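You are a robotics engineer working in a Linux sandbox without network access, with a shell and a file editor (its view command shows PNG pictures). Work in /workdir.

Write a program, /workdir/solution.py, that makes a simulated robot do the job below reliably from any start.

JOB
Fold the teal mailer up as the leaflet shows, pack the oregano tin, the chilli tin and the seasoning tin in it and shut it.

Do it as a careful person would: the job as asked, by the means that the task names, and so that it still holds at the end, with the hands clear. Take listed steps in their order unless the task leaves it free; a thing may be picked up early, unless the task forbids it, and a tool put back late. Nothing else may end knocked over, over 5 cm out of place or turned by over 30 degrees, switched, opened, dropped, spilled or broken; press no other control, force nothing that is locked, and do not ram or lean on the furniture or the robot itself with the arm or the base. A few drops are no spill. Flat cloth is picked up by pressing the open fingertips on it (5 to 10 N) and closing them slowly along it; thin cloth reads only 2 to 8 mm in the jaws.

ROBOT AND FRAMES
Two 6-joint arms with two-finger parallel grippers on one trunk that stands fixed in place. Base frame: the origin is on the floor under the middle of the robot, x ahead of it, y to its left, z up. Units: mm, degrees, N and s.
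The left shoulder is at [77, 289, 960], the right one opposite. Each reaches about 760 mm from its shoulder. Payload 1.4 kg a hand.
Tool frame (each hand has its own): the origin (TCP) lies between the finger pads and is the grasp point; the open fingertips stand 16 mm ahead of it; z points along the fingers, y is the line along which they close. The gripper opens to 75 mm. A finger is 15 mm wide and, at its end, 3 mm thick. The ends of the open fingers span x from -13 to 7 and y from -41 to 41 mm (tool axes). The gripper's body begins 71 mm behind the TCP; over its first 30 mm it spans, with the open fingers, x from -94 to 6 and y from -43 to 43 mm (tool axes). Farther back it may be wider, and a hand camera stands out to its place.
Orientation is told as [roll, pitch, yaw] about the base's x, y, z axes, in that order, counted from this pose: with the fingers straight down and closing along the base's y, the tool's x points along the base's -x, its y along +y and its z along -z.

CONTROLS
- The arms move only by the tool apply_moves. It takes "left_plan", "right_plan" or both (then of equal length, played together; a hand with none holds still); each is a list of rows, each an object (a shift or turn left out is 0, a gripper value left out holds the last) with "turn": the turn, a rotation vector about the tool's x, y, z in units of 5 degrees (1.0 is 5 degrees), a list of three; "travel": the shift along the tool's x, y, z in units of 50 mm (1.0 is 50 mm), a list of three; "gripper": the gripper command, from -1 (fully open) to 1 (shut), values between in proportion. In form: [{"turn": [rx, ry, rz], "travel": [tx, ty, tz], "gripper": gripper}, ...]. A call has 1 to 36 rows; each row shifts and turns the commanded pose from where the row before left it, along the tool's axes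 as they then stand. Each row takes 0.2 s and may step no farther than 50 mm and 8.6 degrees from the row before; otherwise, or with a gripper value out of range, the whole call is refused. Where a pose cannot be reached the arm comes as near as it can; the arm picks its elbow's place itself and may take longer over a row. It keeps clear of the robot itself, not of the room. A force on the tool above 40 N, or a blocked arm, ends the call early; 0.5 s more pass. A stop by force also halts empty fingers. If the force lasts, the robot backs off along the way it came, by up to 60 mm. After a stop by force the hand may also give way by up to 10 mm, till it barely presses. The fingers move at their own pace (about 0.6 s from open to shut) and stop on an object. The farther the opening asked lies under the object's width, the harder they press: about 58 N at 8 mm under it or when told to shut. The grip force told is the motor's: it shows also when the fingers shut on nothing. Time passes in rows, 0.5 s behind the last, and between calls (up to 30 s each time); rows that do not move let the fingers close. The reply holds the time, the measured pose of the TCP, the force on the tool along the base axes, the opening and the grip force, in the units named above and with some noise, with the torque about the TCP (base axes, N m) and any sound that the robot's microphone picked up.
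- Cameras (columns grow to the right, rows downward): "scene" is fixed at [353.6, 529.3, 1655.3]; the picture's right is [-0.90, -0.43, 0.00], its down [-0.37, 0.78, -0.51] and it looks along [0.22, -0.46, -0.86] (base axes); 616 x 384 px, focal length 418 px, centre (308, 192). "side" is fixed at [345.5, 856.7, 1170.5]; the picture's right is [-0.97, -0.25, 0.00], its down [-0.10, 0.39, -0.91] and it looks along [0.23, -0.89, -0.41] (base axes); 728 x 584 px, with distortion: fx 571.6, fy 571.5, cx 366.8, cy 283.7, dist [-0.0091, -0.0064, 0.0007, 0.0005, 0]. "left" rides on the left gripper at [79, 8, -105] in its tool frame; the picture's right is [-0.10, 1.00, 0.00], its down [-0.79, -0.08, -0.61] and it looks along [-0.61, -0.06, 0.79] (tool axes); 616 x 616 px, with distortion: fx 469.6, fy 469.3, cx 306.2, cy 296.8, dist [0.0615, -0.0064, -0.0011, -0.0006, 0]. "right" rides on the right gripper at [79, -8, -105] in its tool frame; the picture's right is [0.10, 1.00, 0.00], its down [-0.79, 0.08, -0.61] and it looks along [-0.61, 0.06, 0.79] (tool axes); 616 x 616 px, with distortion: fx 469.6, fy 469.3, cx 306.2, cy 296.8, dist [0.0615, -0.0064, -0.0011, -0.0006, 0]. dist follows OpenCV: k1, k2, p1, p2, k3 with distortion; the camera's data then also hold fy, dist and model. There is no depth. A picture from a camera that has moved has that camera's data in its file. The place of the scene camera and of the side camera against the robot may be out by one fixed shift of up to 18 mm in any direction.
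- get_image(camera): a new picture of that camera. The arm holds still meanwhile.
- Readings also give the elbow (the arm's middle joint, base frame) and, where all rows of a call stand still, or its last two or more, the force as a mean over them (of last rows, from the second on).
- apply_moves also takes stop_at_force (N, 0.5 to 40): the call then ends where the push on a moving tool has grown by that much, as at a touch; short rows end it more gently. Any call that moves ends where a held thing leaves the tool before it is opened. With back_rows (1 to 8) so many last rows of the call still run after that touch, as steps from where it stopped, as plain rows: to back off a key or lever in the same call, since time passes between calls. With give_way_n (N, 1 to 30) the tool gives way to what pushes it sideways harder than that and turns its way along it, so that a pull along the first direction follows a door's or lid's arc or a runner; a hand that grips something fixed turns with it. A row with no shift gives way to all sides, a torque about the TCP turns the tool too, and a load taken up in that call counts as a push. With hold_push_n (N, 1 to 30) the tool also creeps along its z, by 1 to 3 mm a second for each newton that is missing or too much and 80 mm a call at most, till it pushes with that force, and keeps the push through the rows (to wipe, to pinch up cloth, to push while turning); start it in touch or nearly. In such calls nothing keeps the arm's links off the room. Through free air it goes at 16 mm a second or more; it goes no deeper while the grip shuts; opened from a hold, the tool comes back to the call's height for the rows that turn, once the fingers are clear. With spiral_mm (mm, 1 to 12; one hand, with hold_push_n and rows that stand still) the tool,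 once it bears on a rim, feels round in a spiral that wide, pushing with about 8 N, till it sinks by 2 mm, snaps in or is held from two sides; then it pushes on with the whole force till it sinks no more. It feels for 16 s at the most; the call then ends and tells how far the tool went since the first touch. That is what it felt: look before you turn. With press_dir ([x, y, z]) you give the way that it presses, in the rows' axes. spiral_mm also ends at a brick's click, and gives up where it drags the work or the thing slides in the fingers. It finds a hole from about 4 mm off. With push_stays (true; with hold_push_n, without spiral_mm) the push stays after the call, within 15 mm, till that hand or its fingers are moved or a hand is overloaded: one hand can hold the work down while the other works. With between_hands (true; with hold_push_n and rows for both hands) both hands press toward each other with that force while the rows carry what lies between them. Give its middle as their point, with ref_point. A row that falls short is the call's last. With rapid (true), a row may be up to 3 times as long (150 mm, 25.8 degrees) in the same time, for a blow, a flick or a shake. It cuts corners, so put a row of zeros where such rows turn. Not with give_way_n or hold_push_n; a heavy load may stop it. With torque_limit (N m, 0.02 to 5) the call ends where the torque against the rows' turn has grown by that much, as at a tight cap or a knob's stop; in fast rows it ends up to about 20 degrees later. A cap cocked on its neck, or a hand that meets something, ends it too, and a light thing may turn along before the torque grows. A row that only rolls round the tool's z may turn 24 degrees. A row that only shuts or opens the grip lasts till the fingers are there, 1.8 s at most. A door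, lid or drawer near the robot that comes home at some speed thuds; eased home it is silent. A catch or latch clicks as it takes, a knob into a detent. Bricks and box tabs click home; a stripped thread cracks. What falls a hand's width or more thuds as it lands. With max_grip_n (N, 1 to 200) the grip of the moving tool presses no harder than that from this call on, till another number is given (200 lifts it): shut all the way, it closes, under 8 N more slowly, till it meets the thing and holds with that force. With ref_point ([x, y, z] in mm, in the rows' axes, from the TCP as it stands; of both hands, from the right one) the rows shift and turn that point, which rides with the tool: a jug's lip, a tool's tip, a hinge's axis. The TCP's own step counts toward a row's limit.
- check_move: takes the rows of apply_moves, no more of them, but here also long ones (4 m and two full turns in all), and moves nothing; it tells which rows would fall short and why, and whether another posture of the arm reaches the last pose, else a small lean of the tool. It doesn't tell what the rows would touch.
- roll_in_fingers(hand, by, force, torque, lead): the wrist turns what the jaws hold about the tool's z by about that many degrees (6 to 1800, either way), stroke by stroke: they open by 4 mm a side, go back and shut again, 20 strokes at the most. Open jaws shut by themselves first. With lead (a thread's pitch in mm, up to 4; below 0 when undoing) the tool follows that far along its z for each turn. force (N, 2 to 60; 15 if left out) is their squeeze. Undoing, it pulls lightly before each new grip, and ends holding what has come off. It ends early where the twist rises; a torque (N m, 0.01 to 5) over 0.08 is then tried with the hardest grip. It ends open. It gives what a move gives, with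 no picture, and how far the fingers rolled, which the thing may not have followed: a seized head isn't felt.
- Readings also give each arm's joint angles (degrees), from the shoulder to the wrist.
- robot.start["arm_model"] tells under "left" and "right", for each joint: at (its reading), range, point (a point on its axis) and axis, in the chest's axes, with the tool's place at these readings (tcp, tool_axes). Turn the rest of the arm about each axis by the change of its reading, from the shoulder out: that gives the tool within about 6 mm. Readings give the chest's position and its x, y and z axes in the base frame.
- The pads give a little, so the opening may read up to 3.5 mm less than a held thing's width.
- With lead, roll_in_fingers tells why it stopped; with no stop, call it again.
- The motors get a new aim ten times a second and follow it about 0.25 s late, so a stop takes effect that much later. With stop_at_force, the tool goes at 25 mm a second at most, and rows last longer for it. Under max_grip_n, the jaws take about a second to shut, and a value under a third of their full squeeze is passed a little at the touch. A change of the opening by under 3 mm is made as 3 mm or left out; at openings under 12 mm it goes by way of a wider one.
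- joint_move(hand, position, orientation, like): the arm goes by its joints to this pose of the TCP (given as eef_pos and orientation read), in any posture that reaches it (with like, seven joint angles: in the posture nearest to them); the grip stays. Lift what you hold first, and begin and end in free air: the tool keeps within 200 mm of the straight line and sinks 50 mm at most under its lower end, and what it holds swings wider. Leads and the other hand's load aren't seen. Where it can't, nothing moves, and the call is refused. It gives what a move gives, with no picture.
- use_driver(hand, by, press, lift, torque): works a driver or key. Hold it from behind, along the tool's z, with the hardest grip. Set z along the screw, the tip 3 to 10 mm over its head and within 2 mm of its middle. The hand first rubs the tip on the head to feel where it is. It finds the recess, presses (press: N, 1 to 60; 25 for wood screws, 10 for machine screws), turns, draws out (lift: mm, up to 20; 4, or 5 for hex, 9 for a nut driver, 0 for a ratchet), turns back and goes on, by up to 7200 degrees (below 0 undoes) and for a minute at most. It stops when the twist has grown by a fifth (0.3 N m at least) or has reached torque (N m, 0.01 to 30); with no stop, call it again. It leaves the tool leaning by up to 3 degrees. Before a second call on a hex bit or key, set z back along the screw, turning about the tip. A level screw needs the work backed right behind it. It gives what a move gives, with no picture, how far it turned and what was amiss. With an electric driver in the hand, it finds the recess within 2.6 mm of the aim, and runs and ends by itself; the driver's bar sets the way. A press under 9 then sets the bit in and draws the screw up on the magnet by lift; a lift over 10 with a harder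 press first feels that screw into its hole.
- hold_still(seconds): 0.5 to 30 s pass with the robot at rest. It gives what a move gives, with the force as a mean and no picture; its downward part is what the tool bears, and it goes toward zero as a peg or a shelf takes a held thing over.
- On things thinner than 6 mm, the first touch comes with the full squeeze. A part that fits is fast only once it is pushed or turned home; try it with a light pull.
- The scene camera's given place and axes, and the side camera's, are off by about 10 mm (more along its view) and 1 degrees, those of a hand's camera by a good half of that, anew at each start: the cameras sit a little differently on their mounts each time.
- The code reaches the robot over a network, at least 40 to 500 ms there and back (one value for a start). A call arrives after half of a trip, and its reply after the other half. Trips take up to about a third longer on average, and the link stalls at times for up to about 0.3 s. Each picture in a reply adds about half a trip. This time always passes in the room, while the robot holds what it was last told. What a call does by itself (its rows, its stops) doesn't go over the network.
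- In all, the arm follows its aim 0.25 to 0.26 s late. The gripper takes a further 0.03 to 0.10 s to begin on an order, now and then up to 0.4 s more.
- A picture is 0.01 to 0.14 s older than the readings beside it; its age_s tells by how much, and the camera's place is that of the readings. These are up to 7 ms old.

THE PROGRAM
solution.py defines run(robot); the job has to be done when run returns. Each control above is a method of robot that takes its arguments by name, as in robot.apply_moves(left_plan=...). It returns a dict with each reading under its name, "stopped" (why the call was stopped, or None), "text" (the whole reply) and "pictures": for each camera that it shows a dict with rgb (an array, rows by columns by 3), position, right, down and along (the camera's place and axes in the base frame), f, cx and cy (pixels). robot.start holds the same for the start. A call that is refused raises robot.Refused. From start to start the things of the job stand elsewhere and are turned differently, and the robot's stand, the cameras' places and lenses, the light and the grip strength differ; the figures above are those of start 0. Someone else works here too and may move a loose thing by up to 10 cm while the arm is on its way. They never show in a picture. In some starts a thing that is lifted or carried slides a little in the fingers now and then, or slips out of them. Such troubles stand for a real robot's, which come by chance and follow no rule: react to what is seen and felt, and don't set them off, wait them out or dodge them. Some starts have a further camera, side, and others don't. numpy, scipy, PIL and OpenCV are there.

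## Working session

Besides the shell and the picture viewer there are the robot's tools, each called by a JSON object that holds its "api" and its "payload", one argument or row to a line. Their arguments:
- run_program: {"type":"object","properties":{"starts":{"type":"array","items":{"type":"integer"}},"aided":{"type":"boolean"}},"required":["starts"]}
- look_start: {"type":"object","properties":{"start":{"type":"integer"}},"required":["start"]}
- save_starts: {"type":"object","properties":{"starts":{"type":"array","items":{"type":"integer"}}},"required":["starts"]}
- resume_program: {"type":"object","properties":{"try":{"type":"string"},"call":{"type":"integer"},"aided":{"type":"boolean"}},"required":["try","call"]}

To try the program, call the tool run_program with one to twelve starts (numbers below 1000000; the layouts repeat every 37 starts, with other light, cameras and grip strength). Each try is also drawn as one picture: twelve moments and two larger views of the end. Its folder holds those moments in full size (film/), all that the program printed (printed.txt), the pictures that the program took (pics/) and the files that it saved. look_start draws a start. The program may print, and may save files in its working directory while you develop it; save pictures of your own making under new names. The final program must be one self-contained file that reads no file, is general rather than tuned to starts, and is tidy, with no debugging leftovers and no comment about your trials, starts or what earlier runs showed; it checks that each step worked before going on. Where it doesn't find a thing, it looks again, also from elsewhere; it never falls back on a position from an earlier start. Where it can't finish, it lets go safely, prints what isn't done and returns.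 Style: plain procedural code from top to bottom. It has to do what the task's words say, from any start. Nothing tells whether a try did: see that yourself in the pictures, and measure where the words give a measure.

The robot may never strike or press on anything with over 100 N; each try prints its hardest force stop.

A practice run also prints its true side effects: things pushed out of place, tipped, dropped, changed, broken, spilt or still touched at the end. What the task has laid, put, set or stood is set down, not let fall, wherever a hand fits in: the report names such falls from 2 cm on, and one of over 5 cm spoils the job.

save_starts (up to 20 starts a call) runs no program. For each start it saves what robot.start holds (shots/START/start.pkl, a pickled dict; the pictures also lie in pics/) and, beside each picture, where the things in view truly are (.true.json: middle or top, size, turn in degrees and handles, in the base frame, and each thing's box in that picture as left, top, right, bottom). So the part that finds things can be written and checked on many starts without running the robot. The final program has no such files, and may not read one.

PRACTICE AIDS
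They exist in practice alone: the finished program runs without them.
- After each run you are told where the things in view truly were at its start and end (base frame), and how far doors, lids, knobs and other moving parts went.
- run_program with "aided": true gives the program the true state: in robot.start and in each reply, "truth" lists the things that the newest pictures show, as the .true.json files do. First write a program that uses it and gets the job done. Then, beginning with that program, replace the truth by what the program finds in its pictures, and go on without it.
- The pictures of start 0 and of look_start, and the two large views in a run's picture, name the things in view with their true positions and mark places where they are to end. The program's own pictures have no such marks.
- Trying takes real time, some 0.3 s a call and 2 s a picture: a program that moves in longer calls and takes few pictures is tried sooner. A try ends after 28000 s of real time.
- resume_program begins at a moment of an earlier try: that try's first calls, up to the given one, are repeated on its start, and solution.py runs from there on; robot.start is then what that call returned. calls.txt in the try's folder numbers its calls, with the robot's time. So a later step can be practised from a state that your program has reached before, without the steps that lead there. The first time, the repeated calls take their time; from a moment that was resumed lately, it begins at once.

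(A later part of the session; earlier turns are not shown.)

```bash
cd /workdir; cat src/c_motion.py
```

```text
# ---------------------------------------------------------------- moving

# Points of a hand, in the tool's frame: camera, gripper body and wrist.
HAND_POINTS = np.array([[104, -20, -105], [104, 20, -105], [79, 0, -85], [79, 0, -125], [-94, -45, -62], [-94, 45, -62],
                        [6, -58, -71], [6, 58, -71], [-80, 0, -170], [-8, 0, -170], [-44, 40, -170], [-44, -40, -170]], float)
# A finger's rim as x, thickness and z; and balls round the gripper's body, its motor and its camera as x, y, z and radius.
FINGER = [(0, 0, 14), (-4, 1, 0), (4, 4, -14), (-24, 4, -14), (4, 8, -38), (-43, 8, -38), (-68, 11, -54)]
HAND_BALLS = [(x, y, -77, 15) for x in (-81, -44, -7) for y in (-32, 0, 32)] + [(-44, 0, z, 33) for z in (-115, -155, -195)] \
    + [(20, 0, -130, 9), (50, 0, -125, 9), (89, 0, -118, 26)]


def mailer_frame(place=None):
    x, y, yaw = S['place'] if place is None else place
    return A(x, y, TABLE), Rz(yaw)


def in_room(point, axes, at=TIP, place=None):
    """The TCP pose that puts the tool's point 'at' on a point of the mailer's frame."""
    origin, F = mailer_frame(place)
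    return origin + F @ (np.array(point, float) - axes @ at), F @ axes


def tip_now(hand, at=TIP, force=(0, 0, 0)):
    """Where a point of the tool is now while it pushes with a force, and the tool's axes, in the mailer's frame."""
    origin, F = mailer_frame()
    p, R = bearing(hand, *true_pose(hand, *reading(hand)), -F @ force, at, False)
    return F.T @ (p + R @ at - origin), F.T @ R


def margin(hand, p, R):
    """How much room a TCP pose leaves to the arm's limits, the robot's body and the table; below 0 it is not to be had."""
    points = p[..., None, :] + HAND_POINTS @ np.swapaxes(R, -1, -2)
    body = np.maximum(points[..., 0] - 168, 800 - points[..., 2]) / 2
    return np.minimum(inverse(hand, p, R)[1], np.minimum(body, (points[..., 2] - TABLE - 5) * 2).min(-1))


def call(control, **arguments):
    """Uses one of the robot's controls, and notes what was heard meanwhile."""
    reply = getattr(S['robot'], control)(**arguments)
    S['heard'] += reply['text']
    if control != 'get_image':
        S['reply'] = reply
    return reply


def move(plans, step=25., swing=6., **options):
    """Plays lists of (position, axes, grip[, rows]) in the room's frame, one list a hand, all in step."""
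    rows, aims = {h: [] for h in plans}, {h: [] for h in plans}
    last = {h: S['aim'][h] for h in plans}
    for k in range(max(map(len, plans.values()))):
        goals = {h: plan[min(k, len(plan) - 1)] for h, plan in plans.items()}
        ends = {h: reading_for(h, *goal[:2]) for h, goal in goals.items()}
        count = max(max(np.linalg.norm(ends[h][0] - last[h][0]) / step, np.linalg.norm(turn_of(last[h][1].T @ ends[h][1])) / swing,
                        *goals[h][3:], 1) for h in plans)
        count = int(np.ceil(count - 1e-6))
        for h in plans:
            p, R = last[h]
            shift, spin = (ends[h][0] - p) / count, turn_of(R.T @ ends[h][1]) / count
            for _ in range(count):
                rows[h].append({'travel': (R.T @ shift / 50).tolist(), 'turn': (spin / 5).tolist()})
                if goals[h][2] is not None:
                    rows[h][-1]['gripper'] = float(goals[h][2])
                p, R = p + shift, R @ turn(spin)
                aims[h].append((p, R))
            last[h] = ends[h]
    total = len(rows[next(iter(plans))])
    size = int(np.ceil(total / np.ceil(total / 36)))
    for first in range(0, total, size):
        reply = call('apply_moves', **{h + '_plan': rows[h][first:first + size] for h in plans}, **options)
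        short = [h for h in plans if reply['stopped'] or h + ' hand out of reach' in reply['text']]
        for h in plans:
            S['aim'][h] = reading(h) if h in short else aims[h][min(first + size, total) - 1]
        if short:
            return False
    return True


def bearing(hand, p, R, force, at=TIP, motors=True, torque=(0, 0, 0)):
    """The pose to aim at so that the soft arm, held up at p and R, pushes with a force at a point of the tool."""
    q = inverse(hand, p, R)[0]
    p0, R0, points, axes = forward(hand, q)
    give = S['error'][hand][12:18].clip(0) + motors * np.degrees(1 / STIFFNESS)
    p1, R1 = forward(hand, q + (np.cross(axes, p0 + R0 @ at - points) @ force + axes @ torque) / 1000 * give)[:2]
    return p + p1 - p0, R1 @ R0.T @ R


def step_to(point, axes, grip=None, rows=1, force=(0, 0, 0), at=TIP, torque=(0, 0, 0)):
    """A waypoint in the mailer's frame: where the tool's point 'at' goes, and the force it is to push with there."""
    return {'point': np.array(point, float), 'axes': axes, 'grip': grip, 'rows': rows, 'force': np.array(force, float), 'at': at, 'torque': torque}


def sweep(plans, **options):
    """Moves the hands through their waypoints, in step."""
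    F = mailer_frame()[1]
    return move({h: [(*bearing(h, *in_room(w['point'], w['axes'], w['at']), F @ w['force'], w['at'], True, F @ w['torque']), w['grip'], w['rows'])
                     for w in plan] for h, plan in plans.items()}, **options)


def hover(hand, point, axes, grip=SHUT, at=TIP):
    """Brings a hand to where its work begins, in the mailer's frame."""
    fly(hand, *in_room(point, axes, at), grip)
    S['idle'].discard(hand)
    if np.linalg.norm(tip_now(hand, at)[0] - point) > 30:
        raise GiveUp('the %s hand does not get to the mailer' % hand)


def arm_balls(hand, p, R, width):
    """Centres and radii of balls that cover a hand and its forearm, for TCP poses."""
    local = np.array([(x, s * (width / 2 + thick), z, 3) for s in (-1, 1) for x, thick, z in FINGER] + HAND_BALLS)
    q = inverse(hand, p, R)[0][..., None]
    ahead, pitch = X * cos(q[..., 0, :]) - Y * sin(q[..., 0, :]) * SIDE[hand], q[..., 1:4, :].sum(-2) - 90
    elbow = shoulder(hand) + ahead * (20 + 264 * sin(q[..., 1, :])) + Z * 264 * cos(q[..., 1, :])
    wrist = p - R @ WRIST_TO_TCP - 74 * (ahead * cos(pitch) - Z * sin(pitch))
    forearm = wrist[..., None, :] + (elbow - wrist)[..., None, :] * np.linspace(0, 1, 5)[:, None]
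    return np.concatenate([p[..., None, :] + local[:, :3] @ np.swapaxes(R, -1, -2), forearm], -2), np.r_[local[:, 3], [42] * 5]


def arm_gap(hand, p, R, width):
    """How far an arm stays, at TCP poses, from where the robot would stop it for the other arm."""
    other, (balls, radii) = OTHER[hand], arm_balls(hand, p, R, width)
    return np.min([(np.linalg.norm(balls - centre, axis=-1) - radii).min(-1) - radius - 25
                   for centre, radius in zip(*arm_balls(other, *true_pose(other, *reading(other)), S['reply'][other + '_width']))], 0)


def clearance(hand, p, R, width=None):
    """How far an arm stays, at TCP poses, from the mailer, from other things, from the other arm and from its own limits."""
    width, (origin, F) = S['reply'][hand + '_width'] if width is None else width, mailer_frame()
    balls, radii = arm_balls(hand, p, R, width)
    card = cKDTree(np.concatenate([FACES[name] @ turned.T + shift for name, (turned, shift) in panel_poses(S['angles']).items()]))
    things = np.minimum(np.maximum(room_at(balls), balls[..., 2] - TABLE - 25), room_at(balls, False))
    gaps = (np.minimum(card.query((balls - origin) @ F)[0], things) - radii).min(-1)
    return np.minimum(np.minimum(gaps, arm_gap(hand, p, R, width)), 2.5 * margin(hand, p, R))


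def flight(hand, p, R):
    """Poses on a clear way to a pose: off the start, across with the wrist's joints turning evenly, and onto the goal."""
    p0, R0 = true_pose(hand, *S['aim'][hand])
    q0, q1 = inverse(hand, p0, R0)[0], inverse(hand, p, R)[0]
    count = int(max(np.linalg.norm(p - p0) / 25, abs(q1 - q0).max() / 6)) + 2
    turns = np.array([R0] * 6 + [forward(hand, q)[1] for q in np.linspace(q0, q1, count)[1:-1]] + [R] * 6)
    random = np.random.default_rng(0)
    for tries, size in ((1, 0), (150, 45), (300, 110)):
        off, onto = random.normal(size=(2, tries, 3)) * size + size * Z
        ways = np.concatenate([np.linspace(p0 + 0 * off, p0 + off, 6, axis=1), np.linspace(p0 + off, p + onto, count, axis=1)[:, 1:-1],
                               np.linspace(p + onto, p + 0 * onto, 6, axis=1)], 1)
        clear = clearance(hand, ways, turns)
        gone = np.cumsum(np.linalg.norm(np.diff(ways, axis=1, prepend=ways[:, :1]), axis=-1), 1)
        wanted = np.minimum(np.minimum(clear[:, :1] + .15 * gone, clear[:, -1:] + .15 * (gone[:, -1:] - gone)) - 2, 18)
        lack = (wanted - clear).max(1).clip(0)
        best = np.argmin(lack + .01 * gone[:, -1])
        if lack[best] < 3:
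            break
    LOG('   fly', hand, 'size', size, 'lack %.0f' % lack[best], 'ends', clear[best, [0, -1]], [f.function for f in __import__('inspect').stack()[2:5]]) if size or clear[best, -1] < 5 else 0
    return list(zip(ways[best], turns))[5:None if size else -5]


def fly(hand, p, R, grip=None):
    """Goes to a pose through free air, once more from where the hand reads if it did not get there.

    The other hand makes room if it has only been looking.
    """
    for attempt in range(3):
        if OTHER[hand] in S['idle'] and (attempt or arm_gap(hand, p, R, 40) < 25):
            park(OTHER[hand])
        move({hand: [(*pose, grip) for pose in flight(hand, p, R)]}, step=40., swing=8.3)
        S['aim'][hand], aim = reading(hand), S['aim'][hand]
        there, axes = true_pose(hand, *reading(hand))
        if np.linalg.norm(there - p) < 12 and np.linalg.norm(turn_of(axes.T @ R)) < 4:
            S['aim'][hand] = aim
            return True
    return False


def park(hand, grip=None):
    """Takes a hand out of the way, to its own side."""
    S['idle'].discard(hand)
    return fly(hand, A(300, 40 + 440 * SIDE[hand], TABLE + 200), tool_axes(lean(X, 15), -X), grip)


# ---------------------------------------------------------------- looking

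def snap(camera):
    """A new view: the picture, where its camera truly is, and how far that may be off."""
    pic = colours(dict(call('get_image', camera=camera)['pictures'][camera]))
    if camera not in HANDS:
        return (pic, *camera_pose(pic), (15., 1.5))
    eye, axes = camera_pose(pic)
    pic['mount'] = S['mount'][camera]
    R = axes @ pic['mount'][1].T
    pic['reading'] = eye - R @ pic['mount'][0], R
    return hand_view(camera, pic)


def hand_view(hand, pic):
    return (pic, *mounted(pic, true_pose(hand, *pic['reading']), S['error'][hand]), (1., .25))


def mounted(pic, pose, error):
    """The pose of a hand's camera when the TCP has this pose."""
    p, R = pose
    return p + R @ (pic['mount'][0] + error[24:27]), R @ turn(error[27:30]) @ pic['mount'][1]


def fingertip_pixel(pics, error):
    """Where the end of the shut fingers stands out against the card, or None."""
    u, v = np.int32(pixels(pics[0], tip_in_camera(pics[0], error)))
    finger = np.mean([~pic['card'][v - 25:v + 30, u - 30:u + 31] for pic in pics], 0) > .7
    rows = np.flatnonzero(finger.sum(1) >= 4)
    if len(pics) < 5 or not len(rows) or not 3 < rows[0] < 45:
        return None
    return A(u - 30 + np.nonzero(finger[rows[0] + 1:rows[0] + 5])[1].mean(), v - 25 + rows[0] - .5)


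def tip_in_camera(pic, error):
    eye, axes = mounted(pic, (np.zeros(3), np.eye(3)), error)
    return (A(4.8, 0, 15.5) - eye) @ axes


def solve_arm(hand, shots):
    """The arm's errors that best explain where its camera was found in pictures of the blank, and what is left over."""
    pics = [pic for pic, _ in shots]
    postures = [posture(hand, *pic['reading']) for pic in pics]
    weights = [np.linalg.inv(np.linalg.cholesky(fit['cov'][3:, 3:] + np.diag([.5] * 3 + [.1] * 3) ** 2)) for _, fit in shots]
    tip = fingertip_pixel(pics, S['error'][hand])

    def residuals(error):
        parts = []
        for (pic, fit), (q, torques), weight in zip(shots, postures, weights):
            eye, axes = mounted(pic, erring_pose(hand, q, torques, error), error)
            parts.append(weight @ np.r_[fit['cameras'][0][0] - eye, turn_of(fit['cameras'][0][1] @ axes.T)])
        if tip is not None:
            parts.append(pixels(pics[0], tip_in_camera(pics[0], error)) - tip)
        return np.r_[np.concatenate(parts), (error - ERROR_MEAN) / ERROR_SIZE]

    result = least_squares(residuals, S['error'][hand], x_scale=ERROR_SIZE, loss='soft_l1', f_scale=2., max_nfev=8)
    return result.x, np.sqrt((result.fun[:6 * len(shots)].reshape(-1, 6) ** 2).mean(1))


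def camera_from_blank(view, spread):
    """Fits a camera's pose to the flat blank at its known place; None if the picture does not bear that out."""
    pic, eye, axes, _ = view
    best = fit_mailer([(pic, eye, axes, spread)], S['place'], {}, slack=(.01, .01), reaches=(30, 20, 12, 7, 4, 3))
    if best['good'] < .75 * best['seen']:
        _, x, y, yaw = match_blank([view], S['place'][:2], 70, S['place'][2] + np.arange(-10, 11, 2), 4.)
        back = Rz(S['place'][2] - yaw)
        moved = (pic, mailer_frame()[0] + back @ (eye - A(x, y, TABLE)), back @ axes, spread)
        best = max(best, fit_mailer([moved], S['place'], {}, slack=(.01, .01), reaches=(20, 12, 7, 4, 3, 3)), key=lambda f: f['score'])
    return best if best['good'] > max(60, .7 * best['seen']) else None


def calibration_poses(hand, count):
    """Poses over the blank, as unlike each other as the arm allows, from which the camera sees much of its rim."""
    random = np.random.default_rng(0)
    origin, F = mailer_frame()
    toward = unit((origin - shoulder(hand)) * (1, 1, 0))
    pool = []
    for _ in range(2500):
        p = origin + A(*random.uniform(-170, 170, 2), random.uniform(65, 170))
        R = tool_axes(lean(Rz(random.uniform(-180, 180)) @ X, random.uniform(0, 45)), Rz(random.uniform(-110, 110)) @ -toward)
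        eye, sight = p + R @ (79, 0, -105), R @ (-.45, 0, .89)
        spot = F.T @ (eye + sight * (TABLE - eye[2]) / min(sight[2], -.01) - origin)
        points = p + HAND_POINTS @ R.T
        if sight[2] < -.6 and abs(spot[0]) < 150 and -70 < spot[1] < 200 and points[:, 0].max() < origin[0] + 190 \
                and points[:, 2].min() > TABLE + 60 and margin(hand, p, R) > 12:
            pool.append((p, R, inverse(hand, p, R)[0] * (2, 2, 1.5, 1, 1.3, .7)))
    if len(pool) < count:
        raise GiveUp('the %s hand cannot look at the blank' % hand)
    chosen = [max(pool, key=lambda c: c[0][2] - 150 * (c[1] @ (-.45, 0, .89))[2])]
    while len(chosen) < count:
        chosen.append(max(pool, key=lambda c: min(np.linalg.norm(c[2] - d[2]) for d in chosen)))
    tour = [chosen.pop(0)]
    while chosen:
        tour.append(chosen.pop(int(np.argmin([np.linalg.norm(c[2] - tour[-1][2]) for c in chosen]))))
    return [pose[:2] for pose in tour]


def calibrate(hand, count=12):
    """Learns how the arm and its camera are off by looking at the flat blank from many sides; tells whether the pictures agree."""
    shots, S['error'][hand] = [], ERROR_MEAN.copy()
    for pose in calibration_poses(hand, count):
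        fly(hand, *pose, SHUT)
        view = snap(hand)
        fit = camera_from_blank(view, (25., 5.) if len(shots) < 3 else (12., 4.))
        if fit:
            shots.append((view[0], fit))
            S['error'][hand], misfit = solve_arm(hand, shots)
    LOG('cal', hand, len(shots), misfit.round(1), [f['good'] for _, f in shots]); LOG(np.array2string(S['error'][hand], precision=2))
    if len(shots) < .7 * count or (misfit > 2.5).sum() > 2:
        return False
    S['error'][hand] = solve_arm(hand, [shot for shot, off in zip(shots, misfit) if off <= 2.5])[0]
    S['pictures'][hand] = [pic for pic, _ in shots]
    return True


def begin(robot):
    S.clear()
    S.update(robot=robot, reply=robot.start, heard='', idle=set(), angles={}, tins={}, pictures={}, error={h: ERROR_MEAN.copy() for h in HANDS},
             aim={h: reading(h, robot.start) for h in HANDS}, mount={})
    for hand in HANDS:
        if hand in robot.start.get('pictures', {}):
            (p, R), (eye, axes) = reading(hand), camera_pose(robot.start['pictures'][hand])
            S['mount'][hand] = R.T @ (eye - p), R.T @ axes


def best_fit(views, place, guesses, free, slack):
    """The fit to edges and outline that comes out best, starting from each guess."""
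    fits = []
    for guess in guesses:
        matched = match_outline(views, place, guess, free)
        for angles in (guess, matched) if strain(matched, guess, free) else [guess]:
            fit = fit_mailer(views, place, angles, free, slack)
            fit['mismatch'] = mismatch(views, fit['place'], fit['angles'])
            fit['score'] -= .1 * fit['mismatch'] + strain(fit['angles'], guess, free)
            fit['fine'] = fit['good'] > max(25, .55 * fit['seen']) and fit['mismatch'] < 700 * len(views)
            fits.append(fit)
    return max(fits, key=lambda f: f['score'])


def believe(views, free, guesses, slack):
    """Corrects the mailer's place and the free creases by these views; tells whether they showed those most in doubt."""
    guesses = [{**S['angles'], **guess} for guess in guesses]
    fit = best_fit(views, S['place'], guesses, free, slack)
    if not fit['fine'] and 'holder' not in S:
        fit = max(fit, best_fit(views, match_folded(views[-1], S['place'], guesses[-1]), guesses, free, (12., 5.)), key=lambda f: f['score'])
    SEEN(views, fit, guesses, free, slack)
    if not fit['fine']:
        return False
    if 'holder' in S:
        (holder, point, axes, force), (old, F), (new, G) = S['holder'], mailer_frame(), mailer_frame(fit['place'])
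        S['holder'] = holder, G.T @ (old + F @ point - new), G.T @ F @ axes, force
    S['place'], S['angles'] = fit['place'], fit['angles']
    return all(fit['doubt'][name] < .75 * size for name, size in free.items() if size >= 8)


def look(hand, free={}, guesses=({},), slack=(4., 1.5)):
    """Looks at the mailer from where the hand is."""
    return believe([snap(hand)], free, guesses, slack)


def inspect(hand, target, sight, free={}, guesses=({},), slack=(4., 1.5), distance=350., above=True):
    """Looks at a point of the mailer along a direction, for creases also from above, and from elsewhere if that does not tell."""
    views, pairs = [], bool(free) and above
    asides = (-3 * Z - .5 * Y, .6 * Y, -Z + .5 * Y, -.5 * Y) if above else (.3 * Y, .25 * Z, -.25 * Y)
    for attempt, aside in enumerate((0 * Z, *asides)):
        origin, F = mailer_frame()
        survey(hand, origin + F @ target, F @ (unit(sight) + aside), distance + 15 * attempt)
        views = views[-1:] * pairs + [snap(hand)]
        if len(views) > pairs and believe(views, free, guesses, slack):
            return
    raise GiveUp('the mailer does not look as it should')


def survey(hand, target, sight, distance=340., grip=SHUT):
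    """Brings a hand's camera to look at a point of the room, as nearly along a direction as the arms allow."""
    random = np.random.default_rng(0)
    sights = unit(unit(sight) + random.normal(0, .22, (3000, 3)))
    R = tool_axes(sights, random.normal(size=(3000, 3))) @ Ry(24)
    p = target - distance * random.uniform(.85, 1.15, (3000, 1)) * sights - R @ (79, 0, -105)
    turning = abs(inverse(hand, p, R)[0] - inverse(hand, *reading(hand))[0]).max(1)
    best = np.argmax(.5 * np.minimum(clearance(hand, p, R), 30) + 25 * sights @ unit(sight) - .015 * turning)
    fly(hand, p[best], R[best], grip)
    S['idle'].add(hand)


def opening(width):
    """The gripper's command for an opening."""
    return np.clip(1 - width / 37.5, OPEN, SHUT)


def fingertip(axes, width, toward):
    """The end of the finger that lies farther toward a direction, in the tool's frame."""
    return TIP + A(0, (width / 2 + 1) * np.sign(axes[:, 1] @ toward), 0)


def hold(hand, w, force=18):
    """Presses the mailer on the table with the shut fingertips."""
    point, axes = w['point'], w['axes']
    hover(hand, point + 60 * Z, axes)
    sweep({hand: [step_to(point + 8 * Z, axes), step_to(point, axes, rows=2), step_to(point, axes, rows=4, force=-force * Z)]})
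    S['holder'] = hand, point, axes, force


def braced(hand, plan, **options):
    """Moves one hand through its waypoints while the hand that holds the mailer pushes back against it."""
    def against(w):
        _, point, axes, press = S['holder']
        force = -.7 * w['force'] * (1, 1, 0)
        return step_to(point, axes, force=force - press * Z, torque=np.cross(w['point'] - point, force) * (0, 0, 'rest' in S))

    return sweep({hand: plan, **({OTHER[hand]: [against(w) for w in plan]} if 'holder' in S else {})}, **options)


def given(point):
    """How far a point of the mailer has gone along with the fingers that grip it."""
    if 'rest' not in S:
        return np.zeros(3)
    (p0, R0), (p1, R1), F = S['rest'], reading(S['holder'][0]), mailer_frame()[1]
    return 1.3 * (F.T @ (p1 - p0) + np.cross(F.T @ np.radians(turn_of(R1 @ R0.T)), point - S['holder'][1]))


def let_go(height=90):
    """Lifts the hand that holds the mailer."""
    hand, point, axes, _ = S.pop('holder')
    sweep({hand: [step_to(point + 4 * Z, axes, rows=4), step_to(point + height * Z, axes)]})
```

```bash
cd /workdir; cat src/d_place.py
```

```text
# ---------------------------------------------------------------- moving the mailer about

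CELL = 5.
GRID = A(500, 80), 600
CELLS = GRID[0] + np.dstack(np.meshgrid(*[np.arange(-GRID[1], GRID[1] + 1, CELL)] * 2))


def room_at(points, low=True):
    """How far points are, seen from above, from anything on the table or, where they are not low, from anything tall."""
    index = np.int32(np.clip(np.round((points[..., :2] - GRID[0] + GRID[1]) / CELL), 0, len(CELLS) - 1))
    return S['room'][np.where(low, 0, 1), index[..., 1], index[..., 0]]


def set_room(taken, tall):
    depth = lambda layer: cv2.distanceTransform(np.uint8(layer), cv2.DIST_L2, 5) * CELL
    S['room'] = np.array([depth(~layer) - depth(layer) for layer in (taken, tall)])


def map_room(views):
    """Maps the table's near edge and what stands on the table: all that has not the colour of the table round the blank."""
    outline = cKDTree(placed(S['place'], np.concatenate(list(FACES.values())))).query(CELLS)[0]
    bare = seen = 0
    for own in views.values():
        tints, clear = [], []
        for pic, eye, axes, _ in own:
            rgb = cv2.GaussianBlur(np.float32(pic['rgb']), (0, 0), 1.5) + 1
            laid = lambda layer: top_view(pic, eye, axes, layer, *GRID, CELL, TABLE)
            tints.append(laid(np.log(rgb[..., ::2] / rgb[..., 1:2])))
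            clear.append((laid(1 - pic['robot']) > .99) & (np.linalg.norm(CELLS - eye[:2], axis=-1) < 2.2 * (eye[2] - TABLE)))
        tints, clear = np.array(tints), np.array(clear)
        table = np.median(tints[clear & (outline > 15) & (outline < 60) & (CELLS[..., 0] > S['place'][0])], 0)
        bare = bare + (clear & (np.linalg.norm(tints - table, axis=-1) < .55 * np.linalg.norm(table))).sum(0)
        seen = seen + clear.sum(0)
    free = bare > .4 * seen
    x, known = CELLS[0, :, 0], (seen > 0) & (outline > 15) & (abs(CELLS[..., 1] - 150) < 400)
    S['edge'] = x[(x < S['place'][0]) & ((free & known).sum(0) < .5 * known.sum(0) + 2)].max()
    taken = cv2.morphologyEx(np.uint8(~free & (outline > 15) & (x > S['edge'] + 15)), cv2.MORPH_OPEN, np.ones((4, 4), np.uint8)) > 0
    tall = taken & (x > S['place'][0] + 120)
    taken |= x < 100
    for spot in S['tins'].values():
        tall &= np.linalg.norm(CELLS - spot, axis=-1) > 100
    set_room(taken, tall)


def placed(places, points):
    """Where points of the mailer's frame lie on the table for each of many places."""
    c, s = cos(places[..., 2:]), sin(places[..., 2:])
    return np.stack([places[..., :1] + c * points[..., 0] - s * points[..., 1], places[..., 1:2] + s * points[..., 0] + c * points[..., 1]], -1)


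def card_points(angles, every=3):
    """Points along the rims of all panels, in the mailer's frame."""
    return np.concatenate([EDGES[name][0][::every] @ R.T + t for name, (R, t) in panel_poses(angles).items()])


def room_for(places, points):
    """How much room the mailer has at each of many places, to other things and to the table's edge."""
    return np.minimum(room_at(placed(places, points), points[:, 2] < 35).min(-1), places[..., 0] - S['edge'] - 60)


def reach(hand, places, plan):
    """The least room to its limits that a hand has along waypoints, for each of many places of the mailer."""
    c, s, zero = cos(places[:, 2]), sin(places[:, 2]), np.zeros(len(places))
    F = np.stack([c, -s, zero, s, c, zero, zero, zero, zero + 1], -1).reshape(-1, 3, 3)
    least = np.inf
    for w in plan:
        p, R = np.c_[places[:, :2], zero + TABLE] + F @ (w['point'] - w['axes'] @ w['at']), F @ w['axes']
        points = p[:, None] + np.r_[HAND_POINTS, [w['at']]] @ np.swapaxes(R, 1, 2)
        room = room_at(points, points[..., 2] < TABLE + 35).min(-1)
        least = np.minimum(least, np.minimum(margin(hand, p, R), room))
    return least


PLACES = np.stack(np.meshgrid(np.arange(260, 581, 15.), np.arange(0, 381, 15.), np.arange(-130, 25, 7.)), -1).reshape(-1, 3)


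def fitness(places, plans):
    """The least room that the mailer and the hands with these waypoints have, for each of many places."""
    return np.min([room_for(places, card_points(S['angles'], 5))] + [reach(hand, places, plan) for hand, plan in plans.items()], 0)


def apart(places, goal):
    return np.hypot(*(places[..., :2] - goal[:2]).T).T + 2.2 * abs(wrap(places[..., 2] - goal[2]))


def pushes():
    """Pushes on the flat blank's rim: the point, its outward normal, and the blank's places on the way, in its own frame."""
    points, normals, cut = (np.concatenate([EDGES[name][k][1::3] for name in PANELS]) for k in range(3))
    outlines = [np.float32(panel[3]) for panel in PANELS.values()]
    outside = lambda p: -max(cv2.pointPolygonTest(outline, tuple(p), True) for outline in outlines)
    centre, radius = A(0, 48), 160.
    found = []
    for point, normal in zip(points[cut, :2], normals[cut, :2]):
        if outside(point + 24 * normal) > 22 and all(abs(outside(point + 8 * normal + s * normal[::-1] * (1, -1)) - 8) < 1.5 for s in (-9, 9)):
            for slant in (-25, 0, 25):
                force, arm = -Rz(slant)[:2, :2] @ normal, point - centre
                spin = (arm[0] * force[1] - arm[1] * force[0]) / radius ** 2 + 1e-7
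                speed = np.linalg.norm(force + spin * A(-arm[1], arm[0]))
                pivot = centre + A(-force[1], force[0]) / spin
                yaws = np.degrees(spin / speed) * np.arange(0, 201, 20.)
                found.append((point, normal, np.array([[*(pivot - Rz(yaw)[:2, :2] @ pivot), yaw] for yaw in yaws])))
    return map(np.array, zip(*found))


def pushing_pose(hand, places, point, normal, side, off=4., height=0.):
    """The TCP poses with the shut fingers' flat side at a point of the rim, leaning along the rim where the reach needs it."""
    level = lambda xy: np.concatenate([xy, 0 * xy[..., :1]], -1)
    tip = level(placed(places, (point + off * normal)[..., None, :])[..., 0, :]) + (TABLE + height) * Z
    out = level(placed(places * (0, 0, 1), normal[..., None, :])[..., 0, :])
    along, arm = np.cross(Z, out), level((tip - shoulder(hand))[..., :2])
    far = np.clip((np.linalg.norm(arm, axis=-1, keepdims=True) - 420) / 250, 0, .35)
    R = tool_axes(-Z - .12 * out + far * along * (along * unit(arm)).sum(-1, keepdims=True), side * along)
    return tip - R @ TIP, R


def best_push(goal):
    """The first of up to three pushes that bring the flat blank nearest to a place."""
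    points, normals, ways = pushes()
    rim = card_points({}, 4)
    least = min(8, room_for(S['place'], rim))
    beam, best = [(S['place'], None, 0.)], (apart(S['place'], goal), None)
    for depth in range(3):
        ends = []
        for place, first, spent in beam:
            places = np.dstack([placed(place, ways[..., :2].reshape(-1, 2)).reshape(*ways.shape[:2], 2), place[2] + ways[..., 2]])
            fine = room_for(places, rim) >= least
            for hand, side in ((h, s) for h in HANDS for s in (1, -1)):
                p, R = pushing_pose(hand, places, points[:, None], normals[:, None], side, 10.)
                able = fine & (room_at(p) > 25) & (p[..., 0] > S['edge'] + 8) & (margin(hand, p, R) > 6)
                costs = np.where(np.minimum.accumulate(able, 1), apart(places, goal), np.inf)
                costs = costs[:, 1:] + spent + 12 + .6 * np.arange(len(ways[0]) - 1)
                for k in np.argsort(costs, None)[:100]:
                    i, j = np.unravel_index(k, costs.shape)
                    ends.append((costs[i, j], places[i, j + 1], first or (hand, points[i], normals[i], side, places[i, :j + 2]), spent + 12 + .6 * j))
        beam = []
        for cost, place, first, spent in sorted(ends, key=lambda end: end[0]):
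            if cost < best[0]:
                best = cost, first
            if np.isfinite(cost) and len(beam) < 14 and all(apart(place, other[0]) > 45 for other in beam):
                beam.append((place, first, spent))
    return best[1]


def push(hand, point, normal, side, way):
    """Pushes the flat blank by its rim with the shut fingertips, which slide lightly on the table."""
    def pose(place, off, height, press=0., drag=0.):
        force = -press * Z - drag * Rz(place[2]) @ A(*normal, 0)
        return (*bearing(hand, *pushing_pose(hand, place, point, normal, side, off, height), force), SHUT)

    fly(hand, *pose(way[0], 12, 50)[:2], SHUT)
    move({hand: [pose(way[0], 12, 8), (*pose(way[0], 12, 0, 2), 3)] + [(*pose(place, 3, 0, 2, 2), 2) for place in way]
          + [(*pose(way[-1], 12, 3), 3), pose(way[-1], 18, 60)]})
    S['place'] = way[-1]


def find_blank():
    """Finds the flat blank in all cameras, and then more exactly from above."""
    _, x, y, yaw = match_blank([snap(camera) for camera in ('scene', 'left', 'right')], (420, 120), 300, np.arange(-180, 180, 5), 8.)
    S['place'] = A(x, y, yaw)
    beyond = CELLS[..., 0] > placed(S['place'], card_points({}))[:, 0].max() - 15
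    set_room(beyond, beyond)
    park('right', SHUT)
    fly('left', A(min(x, 400) - 20, y, TABLE + 200), tool_axes(lean(X, 5), -X), SHUT)
    view = (*snap('left')[:3], (12., 3.))
    _, x, y, yaw = match_blank([view], S['place'][:2], 100, yaw + np.arange(-16, 17, 2), 4.)
    fit = fit_mailer([view], A(x, y, yaw), {})
    S['place'] = fit['place']
    LOG('blank', S['place'], fit['good'], fit['seen'], truth_line())
    return fit['good'] > max(60, .6 * fit['seen'])


def see_blank(hand='left'):
    inspect(hand, A(0, 50, 0), Rz(-S['place'][2]) @ A(.25, 0, -1), slack=(15., 6.), distance=400.)


def level_out(hands):
    """Turns and shifts the picture of the room so that these arms' feet are, on the whole, where they ought to be."""
    yaw = np.mean([S['error'][hand][23] for hand in hands])
    feet = {hand: Rz(-yaw) @ (shoulder(hand) + S['error'][hand][18:21]) - shoulder(hand) for hand in hands}
    shift = np.mean(list(feet.values()), 0) * (1, 1, 0)
    for hand in hands:
        S['error'][hand][18:24] = *(feet[hand] - shift), *turn_of(Rz(-yaw) @ turn(S['error'][hand][21:24]))
    S['place'] = A(*(Rz(-yaw) @ mailer_frame()[0] - shift)[:2], S['place'][2] - yaw)
    return True


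def get_bearings():
    """Calibrates both arms on the blank, anew if it was moved meanwhile, and maps the table and the tins."""
    for _ in range(4):
        S['error'] = {hand: ERROR_MEAN.copy() for hand in HANDS}
        if find_blank() and calibrate('left') and level_out(['left']) and park('left') and calibrate('right') and level_out(HANDS):
            park('right')
            place = S['place']
            see_blank()
            if apart(S['place'], place) < 7:
                break
        park('left')
    else:
        raise GiveUp('the blank is not found')
    for hand, spots in (('left', ((580, 130), (560, 450), (300, 450))), ('right', ((300, -150), (450, -280), (600, -130)))):
        for spot in spots:
            survey(hand, A(*spot, TABLE), A((spot[0] - 280) / 600, 0, -1), 400.)
            S['pictures'][hand].append(snap(hand)[0])
        park(hand)
    views = {hand: [hand_view(hand, pic) for pic in S['pictures'].pop(hand)] for hand in HANDS}
    for name in TINS:
        spot, score = max((match_tin(view, name, A(500, -180), 300) for view in views['right'][-3:]), key=lambda match: match[1])
        LOG(name, spot, '%.2f' % score, DBG['T'].get(name, {}).get('centre'))
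        if score > .24:
            S['tins'][name] = spot
    map_room(views); DRAW(views)


def lay_out(plans):
    """Pushes the flat blank to a place where the hands can follow these waypoints."""
    scores = fitness(PLACES, plans)
    goal = PLACES[np.argmax(np.minimum(scores, 24) - .015 * apart(PLACES, S['place']))]
    LOG('goal', goal, 'best %.1f' % scores.max(), 'edge', S['edge'])
    for attempt in range(18):
        see_blank()
        LOG('at', S['place'], '%.1f' % fitness(S['place'][None], plans)[0])
        if fitness(S['place'][None], plans)[0] > min(10, scores.max() - 4) - attempt / 3:
            return
        stroke = best_push(goal)
        if stroke is None:
            return
        LOG('push', stroke[0], stroke[1], stroke[2], stroke[3], stroke[4][-1], len(stroke[4]))
        if stroke[0] == 'right':
            park('left')
        push(*stroke)
        if stroke[0] == 'right':
            park('right')
```

```bash
cd /workdir; cat src/f_sides.py
```

```text
# ---------------------------------------------------------------- the ears and the side walls

def holding_path(point, axes):
    """Where a hand that grips a wall at a point comes from, where it is, and where it aims when it presses down."""
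    return [step_to(point + 60 * Z, axes), step_to(point, axes), step_to(point - 50 * axes[:, 2] * (1, 1, 0), axes)]


def gripping_path(hand, wall):
    """How a hand takes the front wall, there also upright, or the side wall at its own end."""
    s = -SIDE[hand]
    if wall == 'side':
        return holding_path(A(95 * s, -18, 40), tool_axes(lean(Y, 36), -Y))
    x, slant = (62, 32) if wall == 'front' else (30, 5)
    return holding_path(A(x * s, -59, 38), tool_axes(lean(-s * X, slant), s * X))


def follow_holder():
    """Takes the mailer's place from where the hand that holds it has got to."""
    hand, point, axes, force = S['holder']
    tip, now = tip_now(hand, force=-force * Z)
    spin, (origin, F) = turn_of(now @ axes.T)[2], mailer_frame()
    S['place'] = np.r_[(origin + F @ (tip - Rz(spin) @ point))[:2], S['place'][2] + spin]
    S['rest'] = reading(hand)


def grip_wall(hand, wall):
    """Takes a standing wall between the fingers; the other hand then lets go of the mailer."""
    path = gripping_path(hand, wall)
    point, axes = path[1]['point'], path[1]['axes']
    if 'holder' in S:
        make_way(hand, [path])
    for _ in range(4):
        top = point if wall == 'side' else on('front', {}, point[0], -112, CARD / 2) * (1, 1, 0) + point[2] * Z
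        place = S['place']
        hover(hand, top + 60 * Z, axes, opening(40))
        if 'holder' not in S and look(hand, slack=(2., .7)) and apart(S['place'], place) > 14:
            continue
        sweep({hand: [step_to(top, axes, rows=5), step_to(point, axes, opening(16), rows=4), step_to(point, axes, SHUT, rows=4)]})
        if 6 < S['reply'][hand + '_width'] < 13 if wall == 'side' else S['reply'][hand + '_width'] < 6:
            break
        sweep({hand: [step_to(point, axes, opening(40), rows=4), step_to(point + 60 * Z, axes)]})
        look_side(hand, {'front': 3.})
    else:
        raise GiveUp('the %s wall cannot be gripped' % wall)
    miss = (tip_now(hand)[0] - point) * (1, 1, 0)
    if 'holder' in S:
        drop_wall()
    S['holder'] = hand, point + miss - miss @ axes[:, 1] * axes[:, 1], axes, 0
    S['angles']['front'] = 90
    follow_holder()


def press_down(force, lift=0.):
    """Presses the held mailer on the table, or lifts it."""
    hand, point, axes, before = S['holder']
    sweep({hand: [step_to(point + lift * Z, axes, rows=4, force=-press * Z) for press in (min(force, before), force)]})
    S['holder'] = hand, point, axes, force
    if not lift:
        follow_holder()


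def carry(place):
    """Slides the held mailer to a new place."""
    hand, point, axes, _ = S['holder']
    press_down(0, 5)
    count = int(apart(S['place'], place) / 25) + 1
    move({hand: [(*in_room(point + 5 * Z, axes, place=way), None, 2) for way in np.linspace(S['place'], place, count + 1)[1:]]})
    S['place'] = np.array(place, float)
    press_down(3)


def drop_wall():
    """Lets go of the wall that is held."""
    press_down(0)
    hand, point, axes, _ = S.pop('holder')
    del S['rest']
    sweep({hand: [step_to(point, axes, opening(34), rows=3), step_to(point + 45 * Z - 10 * axes[:, 2], axes)]})


def make_way(hand, plans, then=()):
    """Slides the held mailer to where a hand can best follow one of these plans and, if it can be, the next; tells which."""
    holder, point, axes, _ = S['holder']
    places = np.r_[S['place'][None], PLACES]
    held = {holder: holding_path(point, axes)}
    base = fitness(places, held)
    here = base[0]
    for share in (.2, .4, .6, .8):
        base = np.minimum(base, fitness(S['place'] + share * (places - S['place']), held) + 12 - min(here, 0))
    liking = 7 * (np.arange(len(places)) == 0) - .012 * apart(places, S['place']) + .6 * np.clip(reach(hand, places, then), 0, 12)
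    scores = [np.minimum(np.minimum(base, reach(hand, places, plan)), 14) + liking for plan in plans]
    which, where = np.unravel_index(np.argmax(scores), (len(plans), len(places)))
    LOG('make_way', hand, which, places[where], '%.1f' % (scores[which][where] - liking[where]), __import__('inspect').stack()[1].function)
    if where:
        park(OTHER[holder])
        carry(places[where])
        look_side(OTHER[holder], {})
    return which


def take_hold(wall, stopgap):
    """Takes a wall in the left hand; where there is no room for that, another grip moves the mailer first."""
    path = gripping_path('left', wall)
    if reach('left', S['place'][None], path)[0] < 0:
        grip_wall(*stopgap)
        make_way('left', [path])
        if stopgap[0] == 'left':
            drop_wall()
    grip_wall('left', wall)


def look_side(hand, free, guesses=({},)):
    """Looks down on the hand's own end of the mailer."""
    inspect(hand, A(-70 * SIDE[hand], 10, 40), A(.3 * SIDE[hand], .25, -.9), {'back': 3., 'lid': 4., **free}, guesses, (3., 1.2))


# The hand's rake, slew and slant at -10, 40, 90 and 150 degrees of an ear, when it is upright and when it lies low.
EAR_POSTURES = {'front': ([(0, 18, 20)] * 4, [(0, -38, 46), (0, -35, 46), (0, -15, 46), (0, 3, 46)]),
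                'back': ([(12, 18, 28), (6, 14, 28), (14, 10, 24), (22, 0, 12)], [(0, 5, 46), (0, 0, 46), (3, -28, 46), (22, -35, 28)])}


def ear_path(hand, wall, angles, low, rest=-48):
    """The way of a fingertip on the outer face of an ear that springs toward an angle of rest."""
    s, name = -SIDE[hand], wall + ' ear ' + hand[0].upper()
    path = []
    for angle in angles:
        rake, slew, slant = (np.interp(angle, (-10, 40, 90, 150), column) for column in zip(*EAR_POSTURES[wall][low]))
        axes = Rx(rake) @ Rz(s * slew) @ tool_axes(lean(-s * X, slant), -Y if low else -s * X)
        normal = inward(name, {wall: 88, name: angle})
        point = on(name, {wall: 88, name: angle}, *((132 * s, 82) if wall == 'back' else (135 * s, -82)), -1.5)
        path.append(step_to(point, axes, SHUT, 2, np.clip((angle - rest) / 22, 0, .8 + abs(angle) / 55) * normal, TIP + 5 * X * np.clip(3 * axes[:, 0] @ normal, -1, 1)))
    return path


def beside(hand, w, height=0.):
    """A waypoint moved out to the hand's own side, clear of the ears and wings."""
    return {**w, 'point': A(-190 * SIDE[hand], w['point'][1], w['point'][2] + height), 'force': np.zeros(3), 'rows': 1}


def fold_ear(hand, wall, end):
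    """Folds an ear far in and holds it there, so that it springs back to about square."""
    name = wall + ' ear ' + hand[0].upper()
    start = S['angles'][name] if not -13 < S['angles'][name] < 40 else -13

    def plans(low):
        way_in = ear_path(hand, wall, (min(start - 25, 55),), low, start)
        way_out = ear_path(hand, wall, np.linspace(end, 60, 5), low, 85)
        return ([beside(hand, way_in[0], 70), beside(hand, way_in[0])] + way_in, ear_path(hand, wall, np.linspace(start + 8, end, 10 if start < 40 else 6), low, start - 15),
                way_out + [beside(hand, way_out[-1]), beside(hand, way_out[-1], 70)])

    way_in, path, way_out = plans(make_way(hand, [sum(plans(low), []) for low in (False, True)]))
    press_down(14)
    hover(hand, way_in[0]['point'], way_in[0]['axes'], SHUT, way_in[0]['at'])
    braced(hand, way_in)
    swing(hand, path, 6)
    call('hold_still', seconds=5)
    braced(hand, way_out)
    S['angles'][name] = 88


def roll_path(hand, y=-22, shut=False):
    """The way of the fingers that raise a side wall and roll it over: one follows the inner wall, one backs the outer."""
    s, side = -SIDE[hand], hand[0].upper()
    stages = np.array([(10, 4, 52), (25, 12, 52), (38, 20, 50), (51, 27, 48), (64, 34, 46), (77, 42, 44), (88, 52, 40), (90, 70, 32),
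                       (90, 88, 23), (90, 105, 15), (90, 122, 9), (90, 138, 4), (90, 153, 1), (90, 167, 0)], float)
    path = []
    for outer, roll, slope in stages:
        angles = {'outer ' + side: outer, 'top ' + side: roll / 2, 'inner ' + side: roll / 2}
        point, normal = on('inner ' + side, angles, 211 * s, y, -1), inward('inner ' + side, angles)
        width = np.interp(outer, (38, 64), (0, 0 if shut else 60)) if outer < 80 else (103 - s * point[0]) / cos(slope)
        axes = Rx(np.interp(slope, (5, 35), (12, 0))) @ tool_axes(lean(-s * X, slope), -Y)
        force = (1.2 + roll / 45) * normal
        force -= s * X * max(0, 220 + s * np.cross(point - 98 * s * X, force)[1]) / 60 * (roll > 80)
        path.append(step_to(point, axes, opening(width), 2, force, fingertip(axes, width, -s * X)))
    return path


def lift_side(hand):
    """Goes under the side wall while the other hand lifts the mailer, and bends it up far enough to stay off the table."""
    s, path = -SIDE[hand], roll_path(hand, shut=True)[:5]
    under = [step_to((x * s, -26, z), path[0]['axes'], SHUT, rows) for x, z, rows in ((262, 70, 1), (258, 8, 1), (216, 6, 4))]
    make_way(hand, [under + path])
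    hover(hand, under[0]['point'], under[0]['axes'])
    press_down(0, 34)
    sweep({hand: under})
    press_down(12)
    swing(hand, path, 6)
    braced(hand, [step_to(w['point'], w['axes'], rows=2) for w in path[:0:-1]] + [step_to((255 * s, -22, 60), path[0]['axes'])])


def nudging_path(hand, angles, x=124):
    """The way of a fingertip behind a wing of the lid, while the back wall has these angles."""
    s = -SIDE[hand]
    return [step_to(on('wing ' + hand[0].upper(), {'back': back}, x * s, 195, -2), tool_axes(lean(-s * X, 50), -Y), SHUT, 2, at=TIP + 5 * X) for back in angles]


def right_back_wall(hand, end):
    """Swings the back wall upright by pushing on a wing of the lid from behind."""
    start = S['angles']['back']
    make_way(hand, [nudging_path(hand, (70, end)) + nudging_path(hand, [start - 14], 175)], sum(rolling_plans(hand), []))
    press_down(12)
    w = nudging_path(hand, [start - 14], 175)[0]
    hover(hand, w['point'], w['axes'])
    braced(hand, nudging_path(hand, (start - 14, start, 90, (90 + end) / 2, end, end, (90 + end) / 2, 90, 80, 70)) + nudging_path(hand, [70], 180))


def rolling_plans(hand):
    """The way to a side wall, the way that rolls it over, and its end.  A wall that has curled is raised from behind."""
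    s, side, path = -SIDE[hand], hand[0].upper(), roll_path(hand)[1:]
    way_in = [step_to((x * s, -22, z), path[0]['axes'], SHUT, rows) for x, z, rows in ((255, 70, 1), (245, 40, 1), (200, 40, 3))]
    end = [step_to((85 * s, -22, z), path[-1]['axes'], opening(38)) for z in (5, 85)]
    if S['angles'].get('outer ' + side, 0) > 75:
        return end[1:] * 2, [], end
    if S['angles'].get('top ' + side, 0) + S['angles'].get('inner ' + side, 0) > 70:
        name, axes = 'outer ' + side, tool_axes(lean(-s * X, 40), -Y)
        path = [step_to(on(name, {name: angle}, 146 * s, -22, -1), axes, opening(70), 2, angle / 22 * inward(name, {name: angle}), fingertip(axes, 68, s * X))
                for angle in np.linspace(S['angles'][name], 90, 5)] + path[-6:]
        way_in = [beside(hand, path[0], 40), beside(hand, path[0])]
    return way_in, path, end


def tabs_home():
    return S['heard'].count('click') > 1


def roll_side(hand):
    """Rolls the raised side wall over the ears, squeezes its tabs over their slots and strokes them in."""
    s, (way_in, path, end) = -SIDE[hand], rolling_plans(hand)
    at = lambda x, z, width, rows, down=0: step_to((x * s, -22, z), end[0]['axes'], opening(width), rows, -down * Z)
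    make_way(hand, [way_in + path + end])
    press_down(12)
    hover(hand, way_in[0]['point'], way_in[0]['axes'], way_in[0]['grip'], way_in[0]['at'])
    braced(hand, way_in[1:])
    swing(hand, path, 7)
    for attempt in range(3):
        braced(hand, [at(85, 20, 38, 3), at(85, 7, 38, 5, 3 + 3 * attempt)])
        if tip_now(hand)[0][2] > 35:
            break
        for width in (22, 12, 0):
            braced(hand, [at(101 - max(width, 12) / 2, 8, width, 4)])
        if S['reply'][hand + '_width'] < 12:
            x, width = s * tip_now(hand)[0][0], 9.5
            for _ in range(5):
                if not tabs_home():
                    braced(hand, [at(x, 8, 18, 2), at(x, 26, 18, 4)])
                    braced(hand, [at(x, 26, width, 4)])
                    wide = S['reply'][hand + '_width'] - 9.2
                    braced(hand, [at(x, 8, width, 8, 4)])
                    width = np.clip(width - wide, 5.5, 10)
            break
    braced(hand, [at(95, max(tip_now(hand)[0][2], 8), 34, 3)])
    braced(hand, [at(96, 85, 34, 1)])


def seat_tabs(hand):
    """Presses on the top of a rolled side wall till its tabs are home."""
    axes, point = roll_path(hand)[-1]['axes'], A(-93.5 * SIDE[hand], -10, 66)
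    hover(hand, point + 25 * Z, axes)
    braced(hand, [step_to(point + height * Z, axes, rows=4, force=-force * Z) for height, force in ((0, 0), (0, 16), (0, 16), (0, 0), (25, 0))])


def fold_ears(hand):
    """Folds in both ears at the hand's own end of the mailer, so far that the side wall can rise beside them."""
    ears = {wall: wall + ' ear ' + hand[0].upper() for wall in ('front', 'back')}
    ends, least = {'front': 156, 'back': 152}, {'front': 85, 'back': 76}
    for attempt in range(7):
        wall = next((wall for wall in ears if S['angles'][ears[wall]] < least[wall] - 3 * (attempt > 3)), None)
        if wall is None:
            return
        fold_ear(hand, wall, ends[wall])
        ends[wall] = min(ends[wall] + 5, 166)
        look_side(hand, {**dict.fromkeys(ears.values(), 6.), ears[wall]: 8.}, [{ears[wall]: angle} for angle in (0, 45, 70, 90)])
    raise GiveUp('the %s ears do not stay in' % hand)


def build_side(hand):
    """Rolls the side wall at the hand's own end over the ears, with the back wall upright so that its ear stays under it."""
    side = hand[0].upper()
    outer, top, inner = (name + side for name in ('outer ', 'top ', 'inner '))
    free, rolled = dict.fromkeys((outer, top, inner), 6.), lambda *angles: dict(zip((outer, top, inner), angles))
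    S['heard'], nudges, seatings = '', 0, 0
    for _ in range(12):
        if S['angles'].get(outer, 0) < 14:
            fold_ears(hand)
            lift_side(hand)
            look_side(hand, {**free, 'front ear ' + side: 5.}, [rolled(0, 0, 0), rolled(20, 4, 4), rolled(35, 8, 8)])
        elif S['angles']['back'] < 84 and nudges < 2:
            nudges += 1
            right_back_wall(hand, 100 + 5 * nudges)
            look_side(hand, {}, [{'back': angle} for angle in (75, 85, 92)])
        else:
            nudges = 0
            roll_side(hand)
            if not tabs_home():
                look_side(hand, free, [rolled(90, 80, 100), rolled(55, 25, 25), rolled(55, 45, 50), rolled(30, 8, 8)])
            if tabs_home() or S['angles'][outer] > 75:
                S['angles'].update({**rolled(90, 80, 100), 'front ear ' + side: 90, 'back ear ' + side: 90})
                seat_tabs(hand)
                seatings += 1
                if tabs_home() or seatings > 2:
                    return
    raise GiveUp('the %s side wall does not lock' % hand)
```

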